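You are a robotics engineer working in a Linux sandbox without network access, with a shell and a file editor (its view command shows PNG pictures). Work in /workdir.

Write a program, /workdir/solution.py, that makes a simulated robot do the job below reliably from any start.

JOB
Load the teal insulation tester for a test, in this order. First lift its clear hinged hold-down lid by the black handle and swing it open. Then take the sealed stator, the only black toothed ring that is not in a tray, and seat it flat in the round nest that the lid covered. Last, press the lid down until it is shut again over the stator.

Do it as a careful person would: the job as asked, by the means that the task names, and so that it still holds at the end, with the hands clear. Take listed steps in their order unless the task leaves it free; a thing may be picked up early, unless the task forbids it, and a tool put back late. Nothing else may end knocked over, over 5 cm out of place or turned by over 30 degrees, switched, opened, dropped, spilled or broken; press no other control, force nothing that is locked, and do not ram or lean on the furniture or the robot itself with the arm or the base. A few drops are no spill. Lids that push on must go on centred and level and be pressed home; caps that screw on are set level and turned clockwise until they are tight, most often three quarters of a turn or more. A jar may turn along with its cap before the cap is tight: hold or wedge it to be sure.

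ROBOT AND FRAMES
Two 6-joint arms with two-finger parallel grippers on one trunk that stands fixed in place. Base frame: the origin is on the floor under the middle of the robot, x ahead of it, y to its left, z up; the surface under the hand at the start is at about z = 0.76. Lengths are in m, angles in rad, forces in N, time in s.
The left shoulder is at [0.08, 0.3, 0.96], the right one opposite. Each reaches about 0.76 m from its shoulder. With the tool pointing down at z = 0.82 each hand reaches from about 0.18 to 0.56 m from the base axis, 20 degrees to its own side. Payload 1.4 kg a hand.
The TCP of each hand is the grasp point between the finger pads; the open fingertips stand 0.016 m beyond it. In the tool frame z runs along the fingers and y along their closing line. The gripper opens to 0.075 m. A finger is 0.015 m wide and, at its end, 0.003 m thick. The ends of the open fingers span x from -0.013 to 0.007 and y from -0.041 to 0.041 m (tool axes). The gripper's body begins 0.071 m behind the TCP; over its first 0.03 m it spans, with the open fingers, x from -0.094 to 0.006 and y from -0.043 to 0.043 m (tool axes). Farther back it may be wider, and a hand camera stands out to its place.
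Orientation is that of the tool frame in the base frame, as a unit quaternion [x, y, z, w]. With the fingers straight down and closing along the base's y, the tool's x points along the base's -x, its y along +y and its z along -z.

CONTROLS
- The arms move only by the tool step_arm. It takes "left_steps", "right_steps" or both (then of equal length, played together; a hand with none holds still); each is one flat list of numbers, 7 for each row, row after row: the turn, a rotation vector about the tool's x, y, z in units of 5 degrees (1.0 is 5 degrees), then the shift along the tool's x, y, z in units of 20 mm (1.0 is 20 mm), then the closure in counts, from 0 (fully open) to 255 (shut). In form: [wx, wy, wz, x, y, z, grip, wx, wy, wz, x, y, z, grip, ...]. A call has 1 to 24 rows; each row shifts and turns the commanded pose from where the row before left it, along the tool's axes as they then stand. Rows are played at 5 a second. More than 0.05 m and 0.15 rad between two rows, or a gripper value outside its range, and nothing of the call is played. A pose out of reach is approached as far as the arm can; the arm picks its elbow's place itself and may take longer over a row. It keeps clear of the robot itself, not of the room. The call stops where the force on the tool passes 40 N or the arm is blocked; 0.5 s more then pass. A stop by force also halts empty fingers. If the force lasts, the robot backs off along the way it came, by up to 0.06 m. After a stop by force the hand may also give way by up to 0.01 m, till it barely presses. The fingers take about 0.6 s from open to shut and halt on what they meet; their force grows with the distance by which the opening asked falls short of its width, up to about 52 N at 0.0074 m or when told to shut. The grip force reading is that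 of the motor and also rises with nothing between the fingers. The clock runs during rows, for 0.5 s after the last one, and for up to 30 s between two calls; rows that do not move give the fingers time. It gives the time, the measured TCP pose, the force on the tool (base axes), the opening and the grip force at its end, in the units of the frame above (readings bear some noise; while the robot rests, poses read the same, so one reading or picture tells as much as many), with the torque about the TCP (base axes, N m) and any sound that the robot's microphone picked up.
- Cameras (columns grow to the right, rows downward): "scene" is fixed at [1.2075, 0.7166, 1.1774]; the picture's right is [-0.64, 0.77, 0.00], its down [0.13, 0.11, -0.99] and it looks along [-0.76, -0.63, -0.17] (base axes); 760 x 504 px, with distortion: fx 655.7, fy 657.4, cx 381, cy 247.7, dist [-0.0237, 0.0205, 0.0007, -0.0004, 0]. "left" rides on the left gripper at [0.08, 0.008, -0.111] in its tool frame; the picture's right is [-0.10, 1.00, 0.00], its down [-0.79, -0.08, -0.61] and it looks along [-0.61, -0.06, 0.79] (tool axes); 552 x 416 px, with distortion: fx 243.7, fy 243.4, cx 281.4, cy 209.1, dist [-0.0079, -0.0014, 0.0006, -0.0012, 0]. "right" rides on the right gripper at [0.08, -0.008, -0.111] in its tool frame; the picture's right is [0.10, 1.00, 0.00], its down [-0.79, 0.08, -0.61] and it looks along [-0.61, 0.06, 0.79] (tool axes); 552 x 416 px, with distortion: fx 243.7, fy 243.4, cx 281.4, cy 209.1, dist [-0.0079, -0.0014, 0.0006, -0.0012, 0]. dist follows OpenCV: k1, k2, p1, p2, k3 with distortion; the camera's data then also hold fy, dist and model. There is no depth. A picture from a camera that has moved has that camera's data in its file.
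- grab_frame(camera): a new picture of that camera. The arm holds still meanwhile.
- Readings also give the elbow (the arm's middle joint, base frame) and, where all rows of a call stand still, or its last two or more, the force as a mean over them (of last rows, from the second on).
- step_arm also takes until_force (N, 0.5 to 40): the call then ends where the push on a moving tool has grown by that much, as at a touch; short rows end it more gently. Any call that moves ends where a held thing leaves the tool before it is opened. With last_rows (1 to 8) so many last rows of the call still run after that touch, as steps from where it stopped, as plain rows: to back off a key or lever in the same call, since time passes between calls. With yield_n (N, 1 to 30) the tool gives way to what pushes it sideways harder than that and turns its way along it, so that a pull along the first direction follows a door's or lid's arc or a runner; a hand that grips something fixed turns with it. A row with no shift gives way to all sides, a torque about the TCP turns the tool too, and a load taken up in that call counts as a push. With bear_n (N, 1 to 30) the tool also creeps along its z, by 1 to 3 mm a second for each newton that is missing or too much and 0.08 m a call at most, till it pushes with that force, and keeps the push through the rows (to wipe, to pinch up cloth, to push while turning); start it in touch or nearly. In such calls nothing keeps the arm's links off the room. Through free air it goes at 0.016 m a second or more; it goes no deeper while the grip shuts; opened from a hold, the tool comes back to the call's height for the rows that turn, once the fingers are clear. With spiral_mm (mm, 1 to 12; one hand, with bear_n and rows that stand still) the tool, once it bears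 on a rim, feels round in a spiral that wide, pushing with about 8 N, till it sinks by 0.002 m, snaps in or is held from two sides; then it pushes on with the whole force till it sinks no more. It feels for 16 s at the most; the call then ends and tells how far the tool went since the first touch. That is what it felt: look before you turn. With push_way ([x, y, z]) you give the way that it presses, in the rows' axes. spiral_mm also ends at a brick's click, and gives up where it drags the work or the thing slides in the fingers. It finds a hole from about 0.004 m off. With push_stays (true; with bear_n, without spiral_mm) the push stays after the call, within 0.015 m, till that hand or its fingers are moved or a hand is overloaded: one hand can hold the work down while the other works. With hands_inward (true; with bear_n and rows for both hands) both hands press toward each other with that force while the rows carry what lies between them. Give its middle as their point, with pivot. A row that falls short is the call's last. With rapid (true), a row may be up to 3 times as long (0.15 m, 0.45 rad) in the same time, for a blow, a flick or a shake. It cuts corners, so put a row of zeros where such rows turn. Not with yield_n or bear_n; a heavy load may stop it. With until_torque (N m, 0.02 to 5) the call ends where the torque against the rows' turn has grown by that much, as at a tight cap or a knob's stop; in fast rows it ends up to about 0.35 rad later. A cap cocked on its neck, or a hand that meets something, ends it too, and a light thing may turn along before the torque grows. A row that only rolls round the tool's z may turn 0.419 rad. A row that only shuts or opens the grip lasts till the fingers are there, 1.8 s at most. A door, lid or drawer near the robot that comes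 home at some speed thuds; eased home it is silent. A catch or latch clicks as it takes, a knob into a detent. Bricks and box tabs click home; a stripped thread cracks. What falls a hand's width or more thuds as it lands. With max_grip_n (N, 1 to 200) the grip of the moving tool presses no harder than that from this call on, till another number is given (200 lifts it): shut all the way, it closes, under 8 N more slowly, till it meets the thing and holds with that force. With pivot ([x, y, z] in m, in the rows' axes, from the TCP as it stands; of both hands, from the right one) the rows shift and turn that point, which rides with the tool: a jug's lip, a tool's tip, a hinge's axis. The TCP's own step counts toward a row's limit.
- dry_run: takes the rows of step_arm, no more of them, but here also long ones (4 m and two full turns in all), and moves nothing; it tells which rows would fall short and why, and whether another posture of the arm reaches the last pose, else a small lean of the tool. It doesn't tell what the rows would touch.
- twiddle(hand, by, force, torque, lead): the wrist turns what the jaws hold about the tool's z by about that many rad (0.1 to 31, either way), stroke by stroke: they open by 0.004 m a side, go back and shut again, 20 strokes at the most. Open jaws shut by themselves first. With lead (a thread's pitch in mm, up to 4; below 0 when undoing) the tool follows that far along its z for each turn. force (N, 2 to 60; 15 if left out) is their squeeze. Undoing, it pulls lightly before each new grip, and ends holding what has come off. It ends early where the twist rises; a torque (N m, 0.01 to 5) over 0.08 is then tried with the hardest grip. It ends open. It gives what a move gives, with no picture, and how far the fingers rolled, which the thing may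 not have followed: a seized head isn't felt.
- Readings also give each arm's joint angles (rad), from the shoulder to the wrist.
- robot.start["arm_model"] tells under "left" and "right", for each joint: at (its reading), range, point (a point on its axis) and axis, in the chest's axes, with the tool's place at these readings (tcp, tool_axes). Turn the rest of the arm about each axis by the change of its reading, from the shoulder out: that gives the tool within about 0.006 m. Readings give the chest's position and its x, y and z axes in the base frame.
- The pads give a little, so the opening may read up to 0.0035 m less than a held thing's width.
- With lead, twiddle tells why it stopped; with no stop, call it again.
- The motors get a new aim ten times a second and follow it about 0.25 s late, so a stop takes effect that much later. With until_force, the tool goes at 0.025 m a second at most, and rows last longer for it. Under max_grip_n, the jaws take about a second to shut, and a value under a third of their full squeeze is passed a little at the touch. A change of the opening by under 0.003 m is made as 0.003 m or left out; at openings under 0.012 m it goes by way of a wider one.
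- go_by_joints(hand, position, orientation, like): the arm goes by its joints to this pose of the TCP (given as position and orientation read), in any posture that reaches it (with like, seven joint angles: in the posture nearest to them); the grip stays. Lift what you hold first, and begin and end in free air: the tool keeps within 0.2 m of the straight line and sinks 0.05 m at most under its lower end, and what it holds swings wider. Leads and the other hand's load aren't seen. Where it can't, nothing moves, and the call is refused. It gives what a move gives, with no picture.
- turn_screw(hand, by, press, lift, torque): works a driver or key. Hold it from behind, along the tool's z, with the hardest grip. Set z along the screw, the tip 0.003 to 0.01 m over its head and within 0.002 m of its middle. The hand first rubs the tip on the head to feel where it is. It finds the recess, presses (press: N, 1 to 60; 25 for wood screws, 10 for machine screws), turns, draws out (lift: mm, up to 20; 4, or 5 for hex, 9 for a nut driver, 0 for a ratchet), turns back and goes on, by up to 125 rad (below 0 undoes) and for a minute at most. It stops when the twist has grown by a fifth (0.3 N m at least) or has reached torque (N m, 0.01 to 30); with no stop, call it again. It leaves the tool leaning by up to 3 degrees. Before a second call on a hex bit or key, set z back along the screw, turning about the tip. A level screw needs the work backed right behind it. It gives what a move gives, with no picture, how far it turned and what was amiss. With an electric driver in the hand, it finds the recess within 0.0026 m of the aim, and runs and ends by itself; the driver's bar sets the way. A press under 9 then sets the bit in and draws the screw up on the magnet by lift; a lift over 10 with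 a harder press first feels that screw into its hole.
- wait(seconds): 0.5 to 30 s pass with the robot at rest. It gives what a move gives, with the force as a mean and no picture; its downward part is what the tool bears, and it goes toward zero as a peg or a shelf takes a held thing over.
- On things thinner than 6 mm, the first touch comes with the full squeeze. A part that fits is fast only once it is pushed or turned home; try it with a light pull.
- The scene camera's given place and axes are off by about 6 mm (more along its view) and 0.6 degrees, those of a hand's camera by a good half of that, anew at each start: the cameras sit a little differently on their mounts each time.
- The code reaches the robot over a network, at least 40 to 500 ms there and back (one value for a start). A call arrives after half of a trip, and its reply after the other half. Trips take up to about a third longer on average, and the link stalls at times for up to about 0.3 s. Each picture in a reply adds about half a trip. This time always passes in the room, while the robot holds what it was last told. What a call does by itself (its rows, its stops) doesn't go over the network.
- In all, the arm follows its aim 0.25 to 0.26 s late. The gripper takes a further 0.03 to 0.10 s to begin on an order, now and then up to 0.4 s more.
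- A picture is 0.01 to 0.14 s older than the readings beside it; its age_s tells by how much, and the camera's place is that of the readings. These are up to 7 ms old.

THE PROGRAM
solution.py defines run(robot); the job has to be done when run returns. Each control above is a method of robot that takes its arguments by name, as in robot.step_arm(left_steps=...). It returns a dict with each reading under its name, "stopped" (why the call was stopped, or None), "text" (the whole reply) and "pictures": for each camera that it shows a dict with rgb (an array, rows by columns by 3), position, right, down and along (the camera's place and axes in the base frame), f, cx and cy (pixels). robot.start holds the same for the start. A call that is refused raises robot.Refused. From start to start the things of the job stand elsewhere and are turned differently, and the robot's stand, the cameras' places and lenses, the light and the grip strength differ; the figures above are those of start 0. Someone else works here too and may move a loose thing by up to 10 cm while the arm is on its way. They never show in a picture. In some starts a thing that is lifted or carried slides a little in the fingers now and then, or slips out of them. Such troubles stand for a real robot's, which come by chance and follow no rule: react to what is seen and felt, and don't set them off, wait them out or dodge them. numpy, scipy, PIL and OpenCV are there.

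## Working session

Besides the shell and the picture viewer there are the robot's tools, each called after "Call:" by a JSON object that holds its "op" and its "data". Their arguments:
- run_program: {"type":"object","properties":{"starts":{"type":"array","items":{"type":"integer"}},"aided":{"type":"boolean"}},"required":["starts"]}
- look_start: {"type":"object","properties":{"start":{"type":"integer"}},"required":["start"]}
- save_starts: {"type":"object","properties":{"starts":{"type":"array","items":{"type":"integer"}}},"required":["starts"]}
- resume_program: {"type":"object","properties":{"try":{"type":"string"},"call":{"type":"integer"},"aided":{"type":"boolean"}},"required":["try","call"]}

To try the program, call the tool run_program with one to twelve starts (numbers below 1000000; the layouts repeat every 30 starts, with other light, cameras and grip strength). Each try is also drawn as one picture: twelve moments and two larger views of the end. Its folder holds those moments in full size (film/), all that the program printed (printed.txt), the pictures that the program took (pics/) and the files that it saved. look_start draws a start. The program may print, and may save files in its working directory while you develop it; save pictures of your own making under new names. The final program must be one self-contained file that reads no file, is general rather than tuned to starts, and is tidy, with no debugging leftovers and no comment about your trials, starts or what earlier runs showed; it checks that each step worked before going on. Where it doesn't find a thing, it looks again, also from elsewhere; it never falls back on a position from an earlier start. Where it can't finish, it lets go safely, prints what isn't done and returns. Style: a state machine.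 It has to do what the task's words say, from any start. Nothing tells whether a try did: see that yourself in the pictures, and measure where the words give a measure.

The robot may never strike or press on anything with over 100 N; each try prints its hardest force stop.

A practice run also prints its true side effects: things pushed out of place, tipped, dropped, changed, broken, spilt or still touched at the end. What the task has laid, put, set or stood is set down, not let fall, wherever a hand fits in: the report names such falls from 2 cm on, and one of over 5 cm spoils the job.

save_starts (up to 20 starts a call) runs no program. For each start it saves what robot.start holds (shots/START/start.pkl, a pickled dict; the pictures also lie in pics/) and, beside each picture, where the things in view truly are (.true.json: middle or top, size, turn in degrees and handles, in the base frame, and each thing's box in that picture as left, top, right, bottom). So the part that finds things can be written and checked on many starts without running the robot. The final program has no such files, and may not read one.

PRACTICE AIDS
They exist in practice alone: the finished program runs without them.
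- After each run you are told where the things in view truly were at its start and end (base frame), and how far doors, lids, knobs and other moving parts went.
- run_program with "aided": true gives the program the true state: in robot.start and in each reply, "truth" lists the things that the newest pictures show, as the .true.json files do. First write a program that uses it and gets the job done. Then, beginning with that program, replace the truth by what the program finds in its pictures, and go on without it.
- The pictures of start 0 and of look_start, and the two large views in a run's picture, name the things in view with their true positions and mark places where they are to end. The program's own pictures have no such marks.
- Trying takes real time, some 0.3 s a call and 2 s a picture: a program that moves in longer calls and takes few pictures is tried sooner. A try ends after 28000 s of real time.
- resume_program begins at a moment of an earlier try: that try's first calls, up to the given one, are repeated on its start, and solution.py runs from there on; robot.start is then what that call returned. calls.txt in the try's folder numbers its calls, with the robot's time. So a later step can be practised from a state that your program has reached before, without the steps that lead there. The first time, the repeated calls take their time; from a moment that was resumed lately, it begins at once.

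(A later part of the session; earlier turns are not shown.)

```bash
cd /workdir/dev; cat p_arm.py; cat p_dev.py; cat ld.py; cat mk.sh
```

```text
# ---------------------------------------------------------------- arms

class Hitch(Exception):
    """A step didn't go as it should."""


class Station:
    """What both arms share: the robot, its latest readings and the work frame."""

    def __init__(self, robot):
        self.robot, self.readings, self.frame = robot, robot.start, Pose()


class Arm:
    """One arm. It is steered in the work frame, by readings that pictures of the tester correct."""

    def __init__(self, station, name):
        start = station.robot.start
        self.station, self.name, self.side = station, name, 1 if name == "left" else -1
        self.chain = Chain(start["arm_model"][name], Pose(start["chest position"], np.transpose(start["chest axes"])))
        self.mount = camera_mount(start["pictures"][name], self.side)
        self.home = self.aim = self.reading
        self.closure = 0
        self.error = Pose()
        self.held = None

    @property
    def reading(self):
        readings = self.station.readings
        return Pose(readings[self.name + "_position"], Rotation.from_quat(readings[self.name + "_orientation"]).as_matrix())

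    @property
    def pose(self):
        reading = self.reading
        return self.station.frame.inverse() @ Pose(reading.p + self.error.p, self.error.R @ reading.R)

    @property
    def opening(self):
        return self.station.readings[self.name + "_gripper_width"]

    def correct(self, pose):
        """Take this as the tool's true pose."""
        pose, reading = self.station.frame @ pose, self.reading
        self.error = Pose(pose.p - reading.p, pose.R @ reading.R.T)

    def as_read(self, pose):
        pose = self.station.frame @ pose
        return Pose(pose.p - self.error.p, self.error.R.T @ pose.R)

    def slack(self, *poses):
        return min(self.chain.slack(self.as_read(pose)) for pose in poses)

    def azimuth(self, place):
        """The direction from the shoulder to a place."""
        return bearing(place - self.station.frame.inverse().carry(self.chain.shoulder))

    def play(self, aim, step, **options):
        shift, spin = aim.p - self.aim.p, rotation_vector(self.aim.R.T @ aim.R)
        count = int(max(np.linalg.norm(shift) / step, np.linalg.norm(spin) / 0.12)) + 1
        rows = [np.r_[np.degrees(spin) / count / 5, shift @ self.aim.R @ rotation(spin * i / count) / count / 0.02, self.closure]
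                for i in range(count)]
        self.aim = aim
        for first in range(0, count, 24):
            options[self.name + "_steps"] = np.concatenate(rows[first:first + 24]).tolist()
            self.station.readings = self.station.robot.step_arm(**options)
            if self.station.readings["stopped"]:
                self.aim = self.reading
                raise Hitch(f"the {self.name} arm was stopped: {self.station.readings['stopped']}")

    def move(self, goal, keep=0.0, step=0.03):
        """Go straight to a pose. So much of the command's lead over the soft arm is kept up."""
        goal, reading = self.as_read(goal), self.reading
        lead = self.aim.p - reading.p
        keep = min(keep, MAX_LEAD / (np.linalg.norm(lead) + 1e-9))
        self.play(Pose(goal.p + keep * lead, rotation(keep * rotation_vector(self.aim.R @ reading.R.T)) @ goal.R), step)

    def settle(self, goal, tolerance, tries=5):
        """Work the tool up to a pose in free air. The tolerance may differ along x, y and z."""
        for _ in range(tries):
            if np.linalg.norm((self.pose.p - goal.p) / tolerance) < 1:
                break
            self.move(goal, keep=1, step=0.015)

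    def relax(self):
        self.move(self.pose, step=0.015)

    def set_opening(self, opening, **options):
        self.closure = round(255 * (1 - opening / FULL_OPENING))
        self.play(self.aim, 1, **options)

    def grip(self, force):
        self.set_opening(0, max_grip_n=force)

    def look(self):
        picture = self.station.robot.grab_frame(camera=self.name)["pictures"][self.name]
        return View(picture, self.pose, self.mount, self.opening)

    def sight(self, view):
        """Correct the arm's pose, and the view's with it, by the tester in that view."""
        tester = fit_tester(view, Pose(), self.pose.p)
        if tester:
            self.correct(tester.inverse() @ self.pose)
            view.camera = self.pose @ self.mount
        return tester is not None


# ---- development hooks
import pickle, traceback, sys
np.set_printoptions(precision=4, suppress=True, linewidth=170)
LOG = []; DEV = {}
def mm(v): return (np.asarray(v)*1000).round(1)
def _wrap(cls, name, after):
    f = getattr(cls, name)
    def g(self, *a, **k):
        r = f(self, *a, **k); after(self, r, *a, **k); return r
    setattr(cls, name, g)
def _line(): 
    f=sys._getframe()
    while f and not isinstance(f.f_locals.get('self'), Job): f=f.f_back
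    return f'{f.f_code.co_name[:12]}:{f.f_lineno}' if f else ''
def _mv(s, r, goal, keep=0.0, step=0):
    L = s.station.readings
    print(f"{_line():17s}{s.name[0]} t{L['clock']:.0f} k{keep} pos", mm(s.pose.p), 'err', mm(s.pose.p-goal.p), np.degrees(rotation_vector(s.pose.R@goal.R.T)).round(1), 'lead', mm(s.aim.p-s.reading.p), 'w', L[s.name+'_gripper_width'], L[s.name+'_grasp_force'], 'F', np.round(L[s.name+'_contact_force']).astype(int), L.get('sound') or '')
_wrap(Arm, 'move', _mv)
_wrap(Arm, 'set_opening', lambda s, r, o, **k: print(f'{_line():17s}opening', o, '->', s.opening, s.station.readings[s.name+'_grasp_force'], 'pos', mm(s.pose.p), s.station.readings.get('sound') or ''))
def _look(self):
    r = self.station.robot.grab_frame(camera=self.name)
    T = {t['name']: t for t in r.get('truth') or []}
    V = View(r['pictures'][self.name], self.pose, self.mount, self.opening)
    e = dict(pic=V.picture, truth=T, tool=(self.pose.p, self.pose.R), mount=(self.mount.p, self.mount.R), opening=self.opening, hand=self.name, tag=_line(), frame=(self.station.frame.p, self.station.frame.R), held=self.held and (self.held.p, self.held.R))
    P=r['pictures'][self.name]; P0=self.station.robot.start['pictures'][self.name]
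    txt = ''
    if 'tester nest' in T: DEV['nest'] = np.array(T['tester nest']['top'])*[1, 1, 0]
    if 'nest' in DEV:
        DEV.setdefault('nest0', DEV['nest'])
        if abs(DEV['nest']-DEV['nest0']).max() > 0: txt += f" NESTMOVED {mm(DEV['nest']-DEV['nest0'])}"
    if 'tester lid' in T: txt += f" LID {T['tester lid']['now']}"
    st = T.get('sealed stator')
    if st and 'nest' in DEV: txt += f" ST {mm(st['centre']-DEV['nest']-[0,0,0.013])} yaw {st['yaw']%45} tilt {st['tilt']}"
    print(f'   look#{len(LOG)} {_line()}', txt); LOG.append(e)
    return V
Arm.look = _look
_wrap(Arm, 'sight', lambda s, r, v: print('      sight', r, 'error', mm(s.error.p), np.degrees(rotation_vector(s.error.R)).round(1)))
def _fit(s, r, model, *a):
    if model is not finger_edges: print('      fit', model.__name__[:6], r.matched, r.shares.round(2), mm(r.pose.carry(SEAT*Z) if model is tester_edges else r.pose.p), 'tilt', round(r.pose.tilt, 1), 'yaw', round(bearing(r.pose.R[:, 0]) % (45 if model is stator_edges else 360), 1))
_wrap(View, 'fit', _fit)
_lid = lid_angle
def lid_angle(v, *a):
    r = _lid(v, *a); print('      lid', r); return r
def _traced(name):
    f = getattr(Job, name)
    def g(self):
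        print('==', name.upper()); return f(self)
    setattr(Job, name, g)
for _s in State:
    if hasattr(Job, _s.name.lower()): _traced(_s.name.lower())
def run(robot):
    try: Job(robot).run()
    except Exception: traceback.print_exc(file=sys.stdout)
    pickle.dump(LOG, open('log.pkl', 'wb'))
exec(open('/workdir/dev/p_base.py').read()+open('/workdir/dev/p_vis.py').read())
import pickle,glob,sys
np.set_printoptions(precision=4,suppress=True,linewidth=170)
def views(run):
    f=glob.glob(f'/workdir/runs/{int(run):03d}_*/log.pkl')[0]; out=[]
    for i,e in enumerate(pickle.load(open(f,'rb'))):
        V=View(e['pic'],Pose(*e['tool']),Pose(*e['mount']),e['opening']); V.e=e; V.tool=Pose(*e['tool']); V.name=f"{run}/{i} {e['tag']}"; V.T=e['truth']; out.append(V)
    return out
def sighted(V):
    T=fit_tester(V,Pose(),V.tool.p)
    if T: V.camera=T.inverse()@V.camera; V.tool=T.inverse()@V.tool
    return T
def draw(V,pts=(),s=1,flip=True,gamma=0.8):
    im=cv2.resize(V.picture['rgb'][...,::-1],None,fx=s,fy=s,interpolation=cv2.INTER_CUBIC); im=(255*(im/255.)**gamma).astype(np.uint8)
    for P,c in pts:
        for u in V.project(P):
            if abs(u).max()<2000: cv2.circle(im,(int((u[0]+.5)*s),int((u[1]+.5)*s)),1 if s>1.6 else 0,c,-1)
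    if flip: im=np.ascontiguousarray(im[::-1,::-1])
    cv2.putText(im,V.name,(3,12),0,0.45,(0,255,255),1)
    return im
def sheet(ims,cols,out='/workdir/pics/m.png'):
    ims=list(ims)
    while len(ims)%cols: ims.append(ims[0]*0)
    cv2.imwrite(out,np.vstack([np.hstack(ims[i:i+cols]) for i in range(0,len(ims),cols)]))
cd /workdir/dev
if [ "$1" = final ]; then cat p_base.py p_vis.py p_arm.py p_job.py > ../solution.py; else cat p_base.py p_vis.py p_arm.py p_job.py p_dev.py $1 > ../solution.py; fi
python3 -m py_compile ../solution.py
```

```bash
cd /workdir/dev; cat p_job.py
```

```text
# ---------------------------------------------------------------- poses of the hand

def first_comfortable(arm, poses):
    """The first of some poses that the arm reaches with ease, else the easiest."""
    slacks = [min(arm.slack(pose), 0.2) for pose in poses]
    if max(slacks) < 0.03:
        raise Hitch(f"the {arm.name} arm can't get where it should")
    return poses[np.argmax(slacks)]


def gaze_pose(arm, place):
    """From here the camera sees a place, clear of the fingers."""
    poses = []
    for tilt, swing in ((20, 0), (20, -25), (10, 0), (10, -45), (30, 0), (40, 0)):
        azimuth = arm.azimuth(place) + arm.side * swing
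        poses.append(Pose(place + turn(Z, azimuth) @ (-0.004 * tilt, 0, 0.2), leaning(azimuth, tilt)))
    return first_comfortable(arm, poses)


def inspection_pose(arm, y, z):
    """From here the camera sees the nest, and the lid at any angle between the open fingers."""
    azimuth = bearing((0.22, 0.01 * arm.side - y))
    return first_comfortable(arm, [Pose((x, y, z), leaning(azimuth, tilt)) for x in (-0.15, -0.125) for tilt in (52, 44)])


def handle_pose(angle, tilt):
    """The pads on both sides of the handle's bar, the hand turned a little towards the shoulder."""
    return Pose(lid_point(angle, *HANDLE, -0.012), leaning(0, tilt) @ turn(Z, -90) @ turn(Y, 15))


def handle_way(arm, angles):
    """Poses that hold the handle at these angles, for as long as the fingers clear the lid's edge."""
    way = []
    for angle in angles:
        poses = (handle_pose(angle, tilt) for tilt in np.arange(max(58 - angle, 24), 105 - angle, 2))
        pose = next((p for p in poses if arm.slack(p, Pose(p.p + (0.016, 0, 0.024), turn(Y, -5) @ p.R)) > 0.12), None)
        if pose is None:
            break
        way.append(pose)
    return way


def push_pose(angle):
    """The back of the shut fingers against the lid's front rim, beside the copper pad."""
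    axes = leaning(-12, 70)
    return Pose(lid_point(angle, *LID_RIM, 0.028) - axes @ (-0.029, 0, -0.006), axes)


def draw_pose(angle, tilt):
    """The shut fingers laid over the top edge of the raised lid."""
    axes = leaning(-15, tilt)
    return Pose(lid_point(angle, *LID_EDGE) - axes @ (0.005, 0, 0.001), axes)


def wall_grasp(side, azimuth, tilt):
    """The tool in a stator's frame, with one finger in the bore and the other on a pole shoe."""
    return Pose(turn(Z, azimuth) @ (-0.004, side * 0.026, 0.0245), leaning(azimuth, tilt))


def drawn_out(pose, distance):
    """Moved back along the middle of the fingers' wedge."""
    return pose.shifted(-distance * pose.R @ turn(Y, 18) @ Z)


def clear_of_tester(pose):
    """Whether the half open fingers and the camera keep off the tester's case."""
    tips = np.array([(0, y, z) for z, y in ((0.016, 0.027), (-0.01, 0.032), (-0.04, 0.045), (-0.07, 0.055))])
    points = pose.carry(np.vstack([tips, tips * (1, -1, 1), [(0.1, y, -0.11) for y in (-0.03, 0.03)]]))
    return not (on_case(points, 0.008) & (points[:, 2] < DECK + 0.005)).any()


# ---------------------------------------------------------------- the job

class State(Enum):
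    FIND_TESTER = auto()
    CHECK_OPEN = auto()
    LIFT_LID = auto()
    PUSH_LID = auto()
    FIND_STATOR = auto()
    GRASP_STATOR = auto()
    SEAT_STATOR = auto()
    CHECK_SEAT = auto()
    CHECK_SHUT = auto()
    DRAW_LID = auto()
    PRESS_LID = auto()
    DONE = auto()


# Where to go on after a hitch in a state, and how often that state may be entered.
AFTER_HITCH = {
    State.FIND_TESTER: (State.FIND_TESTER, 4),
    State.CHECK_OPEN: (State.FIND_TESTER, 14),
    State.LIFT_LID: (State.CHECK_OPEN, 4),
    State.PUSH_LID: (State.CHECK_OPEN, 4),
    State.FIND_STATOR: (State.CHECK_SEAT, 9),
    State.GRASP_STATOR: (State.FIND_STATOR, 8),
    State.SEAT_STATOR: (State.CHECK_SEAT, 6),
    State.CHECK_SEAT: (State.FIND_TESTER, 10),
    State.CHECK_SHUT: (State.FIND_TESTER, 12),
    State.DRAW_LID: (State.CHECK_SHUT, 4),
    State.PRESS_LID: (State.CHECK_SHUT, 4),
}


class Job:
    """The state machine. Each state has a method of its name that returns the next state."""

    def __init__(self, robot):
        self.station = Station(robot)
        self.left, self.right = Arm(self.station, "left"), Arm(self.station, "right")
        self.arm = self.right
        self.lid = self.stator = None
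        self.opened = self.seated = self.pressed = False

    def run(self):
        state, visits = State.FIND_TESTER, Counter()
        while state is not State.DONE:
            fallback, limit = AFTER_HITCH[state]
            visits[state] += 1
            if visits[state] > limit:
                break
            try:
                state = getattr(self, state.name.lower())()
            except (Hitch, self.station.robot.Refused) as hitch:
                print(f"{state.name}: {hitch}")
                self.attempt(self.put_back)
                self.attempt(self.withdraw)
                state = fallback
        self.attempt(self.park)
        steps = {"open the lid": self.opened, "seat the stator": self.seated, "shut the lid": state is State.DONE}
        undone = [step for step, done in steps.items() if not done]
        print("Not done: " + ", ".join(undone) if undone else "Done: the stator is seated and the lid is shut.")

    def attempt(self, action):
        try:
            action()
        except (Hitch, self.station.robot.Refused) as hitch:
            print(f"{action.__name__}: {hitch}")

    # -- moves that several states use

    def park(self):
        """Take the working arm out of the other's way, near to where it began."""
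        arm = self.arm
        place = arm.home.p + ((-0.05, -0.16, 0.09) if arm is self.right else (-0.03, 0.02, 0.09))
        arm.move(self.station.frame.inverse() @ Pose(place, leaning(bearing(place - arm.chain.shoulder), 18)))

    def use(self, arm):
        if arm is not self.arm:
            self.park()
            self.arm = arm
        return arm

    def withdraw(self):
        """Let go of whatever the fingers are on, and back away."""
        arm = self.arm
        arm.held = None
        arm.relax()
        if arm.closure == 255:
            arm.set_opening(arm.opening + 0.011)
        if arm.pose.p[2] < 0.94 or arm.pose.p[0] > -0.11:
            arm.move(drawn_out(arm.pose, 0.06), step=0.015)
            arm.move(arm.pose.shifted(max(0.92 - arm.pose.p[2], 0) * Z))

    def inspections(self, arm):
        """Views of the tester from in front of it, one place after another."""
        for y, z in ((0.035, 0.965), (0.075, 0.99), (-0.005, 0.945)):
            arm.move(inspection_pose(arm, y * arm.side, z))
            arm.set_opening(FULL_OPENING)
            view = arm.look()
            if arm.sight(view):
                yield view

    def read_lid(self):
        for view in self.inspections(self.use(self.left)):
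            self.lid = lid_angle(view)
            if self.lid is not None:
                return
        raise Hitch("the lid isn't seen")

    def take_handle(self, pose):
        arm = self.left
        arm.set_opening(0.032)
        arm.move(pose.advanced(-0.09))
        arm.move(pose.advanced(-0.05))
        view = arm.look()
        seen = lid_angle(view) if arm.sight(view) else None
        if seen is not None and abs(seen - self.lid) > 6:
            raise Hitch("the handle isn't where it was seen")
        arm.settle(pose.advanced(-0.03), 0.004)
        arm.move(pose, keep=1, step=0.012)
        arm.settle(pose, 0.0025, 3)
        arm.grip(3)
        self.check_handle()

    def check_handle(self):
        if not 0.006 < self.left.opening < 0.015:
            raise Hitch("the handle isn't between the fingers")

    def leave_handle(self):
        arm = self.left
        arm.relax()
        arm.set_opening(0.018)
        arm.move(arm.pose.advanced(-0.07), step=0.015)

    def follow_stator(self, scope):
        """Measure the lying stator again."""
        found = locate_stator(self.arm.look(), self.stator.p, scope)
        if not found:
            raise Hitch("the stator isn't where it was seen")
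        teeth = round((bearing(self.stator.R[:, 0]) - bearing(found.R[:, 0])) / TOOTH_PITCH)
        self.stator = found @ Pose(R=turn(Z, teeth * TOOTH_PITCH))

    def see_held(self):
        """Measure how the stator sits in the fingers. The view is returned with the stator masked."""
        arm = self.arm
        view = arm.look()
        found = None
        for slip in (0, 10, -10, 20, -20):
            found = found or fit_stator(view, arm.pose @ Pose(R=turn(Y, slip)) @ arm.held, 0.004, 6)
        if not found or arm.opening < MIN_WALL:
            raise Hitch("the stator doesn't sit in the fingers")
        arm.held = arm.pose.inverse() @ found
        view.hide(found.carry(np.vstack([circle(z * Z, STEEL_RADIUS, 16)[0] for z in (0, STATOR_HEIGHT)])))
        return view

    def carrying(self, place, azimuth):
        """The tool's pose that has the held stator level at a place."""
        tool = self.arm.held.inverse()
        return Pose(place, turn(Z, azimuth - bearing(tool.R[:, 2]))) @ tool

    def held_place(self):
        return self.arm.pose.carry(self.arm.held.p)

    def lower(self, place, azimuth):
        """Let the held stator down in small steps and give it a little time to arrive."""
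        count = int(max(self.held_place()[2] - place[2], 0) / 0.006) + 2
        for z in np.linspace(self.held_place()[2], place[2], count)[1:]:
            self.arm.move(self.carrying((place[0], place[1], z), azimuth), keep=1, step=0.006)
        self.arm.settle(self.carrying(place, azimuth), (0.01, 0.01, 0.002), 2)

    def let_go(self):
        arm = self.arm
        arm.held = None
        arm.set_opening(0.04)
        arm.move(drawn_out(arm.pose, 0.05), step=0.01)

    def put_back(self):
        """Set a stator that is still in the hand down on the table."""
        arm = self.arm
        if arm.held is None or arm.opening < MIN_WALL:
            return
        place, azimuth = self.held_place(), bearing(arm.pose.R[:, 2])
        if on_case(place, 0.05):
            arm.move(self.carrying((place[0], place[1], OVER_PIN), azimuth), keep=1, step=0.01)
            place = (LANE, place[1], OVER_PIN)
            arm.move(self.carrying(place, azimuth), keep=1, step=0.015)
        self.lower((place[0], place[1], TABLE - 0.002), azimuth)
        self.let_go()

    def plan_grasp(self):
        """The arm, and its tool in the stator's frame, that best reach both the stator and the nest."""
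        options = []
        for arm, tilt, side in ((a, t, s) for a in (self.left, self.right) for t in (42, 45) for s in (1, -1)):
            at_nest = wall_grasp(side, arm.side * NEST_AZIMUTH, tilt)
            nest_slack = arm.slack(at_nest.shifted(SEAT * Z), at_nest.shifted((OVER_PIN + 0.02) * Z))
            for azimuth in range(0, 360, TOOTH_PITCH):
                grasp = wall_grasp(side, azimuth, tilt)
                pose = self.stator @ grasp
                swing = abs((bearing(pose.R[:, 2]) - arm.azimuth(pose.p) + 180) % 360 - 180)
                if swing < 70 and clear_of_tester(pose):
                    slack = min(nest_slack, arm.slack(pose, drawn_out(pose, 0.07), pose.shifted(0.05 * Z)))
                    merit = min(slack, 0.4) - swing / 500 - tilt / 50 + 0.05 * (arm.side + side * arm.side)
                    options += [(merit, arm, grasp)] * int(slack > 0.05)
        if not options:
            raise Hitch("the stator is out of reach")
        return max(options, key=lambda option: option[0])[1:]

    # -- the states

    def find_tester(self):
        arm = self.use(self.left)
        arm.set_opening(FULL_OPENING)
        if arm.pose.p[2] < 0.92:
            self.park()
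        for place, azimuth in (((0.36, 0.13, 0.99), -22), ((0.35, 0.02, 0.99), -35), ((0.37, 0.24, 0.99), 0)):
            arm.move(self.station.frame.inverse() @ Pose(place, leaning(azimuth, 42)))
            tester = search_tester(arm.look())
            if tester:
                tool, tester = tester.inverse() @ arm.pose, self.station.frame @ tester
                yaw = bearing(tester.R[:, 0])
                self.station.frame = Pose(tester.carry(SEAT * Z) * (1, 1, 0), turn(Z, yaw if abs(yaw) > WRIST_ERROR else 0))
                arm.correct(tool)
                return State.CHECK_SHUT if self.seated else State.CHECK_OPEN
        raise Hitch("the tester isn't seen")

    def check_open(self):
        self.read_lid()
        if self.lid < 89:
            return State.PUSH_LID if self.lid > 45 else State.LIFT_LID
        self.opened = True
        return State.FIND_STATOR

    def lift_lid(self):
        arm = self.left
        way = handle_way(arm, np.arange(max(self.lid, 0), 85, 5))
        if len(way) < 2:
            raise Hitch("the handle is out of reach")
        self.take_handle(way[0])
        for pose in way[1:] + way[-1:]:
            arm.move(pose, keep=0.9, step=0.008)
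            self.check_handle()
        self.leave_handle()
        return State.CHECK_OPEN

    def push_lid(self):
        """Swing the lid on to its stop, where the handle lies behind it and out of reach."""
        arm = self.left
        arm.set_opening(0)
        start = push_pose(self.lid)
        arm.move(start.shifted(-0.055 * X))
        arm.settle(start.shifted(-0.04 * X), 0.006, 2)
        for angle in np.linspace(self.lid, LID_STOP + 3, int((LID_STOP - self.lid) / 8) + 3):
            arm.move(push_pose(angle), keep=0.8, step=0.008)
        arm.move(push_pose(LID_STOP).shifted(-0.1 * X), step=0.02)
        return State.CHECK_OPEN

    def find_stator(self):
        arm = self.use(self.left)
        arm.set_opening(FULL_OPENING)
        for place in ((-0.2, -0.13, TABLE), (-0.2, 0.03, TABLE), (-0.17, -0.28, TABLE), (-0.28, -0.12, TABLE), (-0.04, -0.04, DECK)):
            arm.move(gaze_pose(arm, np.array(place)))
            view = arm.look()
            arm.sight(view)
            self.stator = search_stator(view)
            if self.stator:
                return State.GRASP_STATOR
        raise Hitch("the stator isn't seen")

    def grasp_stator(self):
        arm, grasp = self.plan_grasp()
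        if arm is not self.arm:
            next(self.inspections(self.use(arm)), None)
        arm.set_opening(0.045)
        arm.move(drawn_out(self.stator @ grasp, 0.07).shifted(0.06 * Z))
        arm.move(drawn_out(self.stator @ grasp, 0.06))
        self.follow_stator(0.02)
        arm.move(drawn_out(self.stator @ grasp, 0.042), keep=1, step=0.012)
        arm.move(drawn_out(self.stator @ grasp, 0.03), keep=1, step=0.012)
        self.follow_stator(0.006)
        arm.settle(drawn_out(self.stator @ grasp, 0.023), (0.0015, 0.0015, 0.004))
        for distance in (0.017, 0.011, 0.005):
            arm.move(drawn_out(self.stator @ grasp, distance), keep=1, step=0.008)
        arm.settle(self.stator @ grasp, 0.0015, 4)
        self.follow_stator(0.006)
        if np.linalg.norm(arm.pose.p - (self.stator @ grasp).p) > 0.006:
            raise Hitch("the finger isn't in the bore")
        arm.held, start = arm.pose.inverse() @ self.stator, arm.pose
        arm.grip(200)
        for lift in (0.012, 0.02, 0.028):
            arm.move(start.shifted(lift * Z), keep=1, step=0.01)
        self.see_held()
        return State.SEAT_STATOR

    def seat_stator(self):
        arm = self.arm
        azimuth, (x, y, z) = arm.side * NEST_AZIMUTH, self.held_place()
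        if z < DECK:
            if x > LANE:
                arm.move(self.carrying((LANE, y, OVER_TABLE), bearing(arm.pose.R[:, 2])), keep=1, step=0.02)
            arm.move(self.carrying((LANE, 0, OVER_TABLE), azimuth), keep=1, step=0.02)
            self.see_held()
            arm.move(self.carrying((LANE + 0.005, 0, OVER_PIN), azimuth), keep=1, step=0.015)
        else:
            arm.move(self.carrying((x, y, OVER_PIN), bearing(arm.pose.R[:, 2])), keep=1, step=0.015)
        arm.move(self.carrying((-0.075, 0, OVER_PIN), azimuth), keep=1, step=0.015)
        arm.sight(self.see_held())
        arm.settle(self.carrying((-0.06, 0, OVER_PIN - 0.003), azimuth), 0.006, 2)
        for z in (OVER_PIN - 0.005, OVER_PIN - 0.011):
            arm.move(self.carrying((0, 0, z), azimuth), keep=1, step=0.012)
            if not arm.sight(self.see_held()):
                raise Hitch("the nest isn't seen")
        arm.settle(self.carrying((0, 0, self.held_place()[2]), azimuth), (0.0015, 0.0015, 0.01))
        self.lower((0, 0, SEAT + 0.006), azimuth)
        arm.sight(self.see_held())
        x, y, z = self.held_place()
        if np.hypot(x, y) > 0.006 or z > SEAT + 0.017:
            raise Hitch("the stator hasn't gone onto the pin")
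        self.let_go()
        return State.CHECK_SEAT

    def check_seat(self):
        seen = False
        for view in self.inspections(self.arm):
            seen, found = True, locate_stator(view, SEAT * Z, 0.004)
            if found and np.linalg.norm(found.p - SEAT * Z) < 0.005 and found.tilt < 4:
                self.seated = True
                return State.CHECK_SHUT
        if not seen:
            raise Hitch("the nest isn't seen")
        return State.FIND_STATOR

    def check_shut(self):
        self.read_lid()
        if self.pressed and self.lid < 1.6:
            return State.DONE
        return State.PRESS_LID if self.lid < 56 else State.DRAW_LID

    def draw_lid(self):
        """Draw the lid forward by its top edge until the handle can be reached."""
        arm = self.left
        arm.set_opening(0)
        tilt = next((t for t in range(50, 80, 2) if arm.slack(draw_pose(LID_STOP, t).shifted(0.03 * Z)) > 0.12), 80)
        start = draw_pose(self.lid, tilt)
        arm.move(start.shifted((-0.09, 0, 0.04)))
        arm.move(start.shifted(0.022 * Z), step=0.02)
        arm.settle(start.shifted(0.012 * Z), 0.004, 2)
        for angle in np.linspace(self.lid, 50, int((self.lid - 50) / 7) + 2):
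            pose = draw_pose(angle, tilt)
            arm.move(pose.shifted(0.025 * pose.R[:, 0]), step=0.008)
        arm.move(arm.pose.shifted(0.025 * Z), step=0.015)
        arm.move(arm.pose.advanced(-0.05), step=0.02)
        return State.CHECK_SHUT

    def press_lid(self):
        arm = self.left
        angles = np.linspace(0, max(self.lid, 0), int(abs(self.lid) / 5) + 2)
        way = handle_way(arm, angles)[::-1]
        if len(way) < len(angles):
            return State.DRAW_LID
        self.take_handle(way[0])
        for pose in way[1:]:
            arm.move(pose, keep=0.9, step=0.006)
            self.check_handle()
        for _ in range(4):
            arm.move(way[-1].shifted(-0.011 * Z), keep=0.9, step=0.004)
        self.leave_handle()
        self.pressed = True
        return State.CHECK_SHUT


def run(robot):
    Job(robot).run()
```

```bash
cd /workdir/runs; ls 010_start8; grep -n -E "^==|^[A-Z_]+: |look#|lid |Done|Not done" 010_start8/printed.txt | cut -c1-150 | head -150
```

```text
calls.txt
film
film.png
log.pkl
pics
printed.txt
solution.py
1:== FIND_TESTER
6:   look#0 find_tester:866  LID -0.0 ST [-241. -245.  760.] yaw 11.0 tilt 0
9:== CHECK_OPEN
12:   look#1 inspections:748  LID -0.0 ST [-241. -245.  760.] yaw 11.0 tilt 0
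15:      lid -0.5
16:== LIFT_LID
20:   look#2 take_handle:764  LID -0.0 ST [-241. -245.  760.] yaw 11.0 tilt 0
23:      lid -0.5
42:== CHECK_OPEN
45:   look#3 inspections:748  LID 50.9 ST [-241. -245.  760.] yaw 11.0 tilt 0
48:      lid 49.0
49:== PUSH_LID
63:== CHECK_OPEN
66:   look#4 inspections:748  LID 95.0 ST [-241. -245.  760.] yaw 11.0 tilt 0
69:      lid 96.5
70:== FIND_STATOR
73:   look#5 find_stator:911  LID 95.0 ST [-241. -245.  760.] yaw 11.0 tilt 0
81:== GRASP_STATOR
85:   look#6 follow_stato:786  LID 95.0 ST [-241. -245.  760.] yaw 11.0 tilt 0
89:   look#7 follow_stato:786  LID 95.0 ST [-241. -245.  760.] yaw 11.0 tilt 0
97:   look#8 follow_stato:786  LID 95.0 ST [-241. -245.  760.] yaw 11.0 tilt 0
103:   look#9 see_held:795  LID 95.0 ST [-242. -244.  782.] yaw 15.0 tilt 1
109:GRASP_STATOR: the stator doesn't sit in the fingers
122:== FIND_STATOR
125:   look#10 find_stator:911  LID 95.0 ST [-242. -246.  760.] yaw 15.0 tilt 0
134:   look#11 find_stator:911  LID 95.0 ST [-242. -246.  760.] yaw 15.0 tilt 0
142:== GRASP_STATOR
146:   look#12 inspections:748  LID 95.0 ST [-242. -246.  760.] yaw 15.0 tilt 0
152:   look#13 follow_stato:786  LID 95.0 ST [-242. -246.  760.] yaw 15.0 tilt 0
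154:GRASP_STATOR: the stator isn't where it was seen
158:== FIND_STATOR
162:   look#14 find_stator:911  LID 95.0 ST [-242. -246.  760.] yaw 15.0 tilt 0
170:== GRASP_STATOR
174:   look#15 follow_stato:786  LID 95.0 ST [-242. -246.  760.] yaw 15.0 tilt 0
178:   look#16 follow_stato:786  LID 95.0 ST [-242. -246.  760.] yaw 15.0 tilt 0
185:   look#17 follow_stato:786  LID 95.0 ST [-242. -246.  760.] yaw 15.0 tilt 0
191:   look#18 see_held:795  LID 95.0 ST [-241. -246.  783.] yaw 18.0 tilt 0
197:GRASP_STATOR: the stator doesn't sit in the fingers
211:== FIND_STATOR
214:   look#19 find_stator:911  LID 95.0 ST [-241. -247.  760.] yaw 19.0 tilt 0
223:   look#20 find_stator:911  LID 95.0 ST [-241. -247.  760.] yaw 19.0 tilt 0
231:== GRASP_STATOR
235:   look#21 inspections:748  LID 95.0 ST [-241. -247.  760.] yaw 19.0 tilt 0
241:   look#22 follow_stato:786  LID 95.0 ST [-241. -247.  760.] yaw 19.0 tilt 0
243:GRASP_STATOR: the stator isn't where it was seen
247:== FIND_STATOR
251:   look#23 find_stator:911  LID 95.0 ST [-241. -247.  760.] yaw 19.0 tilt 0
259:== GRASP_STATOR
263:   look#24 follow_stato:786  LID 95.0 ST [-241. -247.  760.] yaw 19.0 tilt 0
267:   look#25 follow_stato:786  LID 95.0 ST [-241. -247.  760.] yaw 19.0 tilt 0
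279:   look#26 follow_stato:786  LID 95.0 ST [-239. -251.  760.] yaw 19.0 tilt 0
285:   look#27 see_held:795  LID 95.0 ST [-245. -240.  764.] yaw 30.0 tilt 6
291:GRASP_STATOR: the stator doesn't sit in the fingers
301:== FIND_STATOR
304:   look#28 find_stator:911  LID 95.0 ST [-244. -242.  760.] yaw 30.0 tilt 0
312:== GRASP_STATOR
316:   look#29 inspections:748  LID 95.0 ST [-244. -242.  760.] yaw 30.0 tilt 0
322:   look#30 follow_stato:786  LID 95.0 ST [-244. -242.  760.] yaw 30.0 tilt 0
324:GRASP_STATOR: the stator isn't where it was seen
328:== FIND_STATOR
332:   look#31 find_stator:911  LID 95.0 ST [-244. -242.  760.] yaw 30.0 tilt 0
341:   look#32 find_stator:911  LID 95.0 ST [-244. -242.  760.] yaw 30.0 tilt 0
349:== GRASP_STATOR
353:   look#33 inspections:748  LID 95.0 ST [-244. -242.  760.] yaw 30.0 tilt 0
359:   look#34 follow_stato:786  LID 95.0 ST [-244. -242.  760.] yaw 30.0 tilt 0
361:GRASP_STATOR: the stator isn't where it was seen
365:== FIND_STATOR
369:   look#35 find_stator:911  LID 95.0 ST [-244. -242.  760.] yaw 30.0 tilt 0
377:== GRASP_STATOR
381:   look#36 follow_stato:786  LID 95.0 ST [-244. -242.  760.] yaw 30.0 tilt 0
385:   look#37 follow_stato:786  LID 95.0 ST [-244. -242.  760.] yaw 30.0 tilt 0
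395:   look#38 follow_stato:786  LID 95.0 ST [-244. -242.  760.] yaw 30.0 tilt 0
401:   look#39 see_held:795  LID 95.0 ST [-244. -243.  783.] yaw 36.0 tilt 1
403:== SEAT_STATOR
405:   look#40 see_held:795  LID 95.0 ST [-161.  -10.  803.] yaw 43.0 tilt 3
409:   look#41 see_held:795  LID 95.0 ST [-81.  -4. 856.] yaw 0.0 tilt 2
415:   look#42 see_held:795  LID 95.0 ST [  0.  -2. 848.] yaw 0.0 tilt 3
420:   look#43 see_held:795  LID 95.0 ST [  0.  -1. 843.] yaw 0.0 tilt 2
431:   look#44 see_held:795  LID 95.0 ST [ -1.   2. 822.] yaw 0.0 tilt 2
437:== CHECK_SEAT
440:   look#45 inspections:748  LID 95.0 ST [  0.   0. 812.] yaw 43.0 tilt 0
444:== CHECK_SHUT
447:   look#46 inspections:748  LID 95.0 ST [  0.   0. 812.] yaw 43.0 tilt 0
450:      lid 96.0
451:== DRAW_LID
466:== CHECK_SHUT
469:   look#47 inspections:748  LID 37.0 ST [  0.   0. 812.] yaw 43.0 tilt 0
472:      lid 36.5
473:== PRESS_LID
477:   look#48 take_handle:764  LID 37.0 ST [  0.   0. 812.] yaw 43.0 tilt 0
480:      lid 37.0
500:== CHECK_SHUT
503:   look#49 inspections:748  LID -0.0 ST [  0.   0. 812.] yaw 43.0 tilt 0
506:      lid -0.5
508:Done: the stator is seated and the lid is shut.
```

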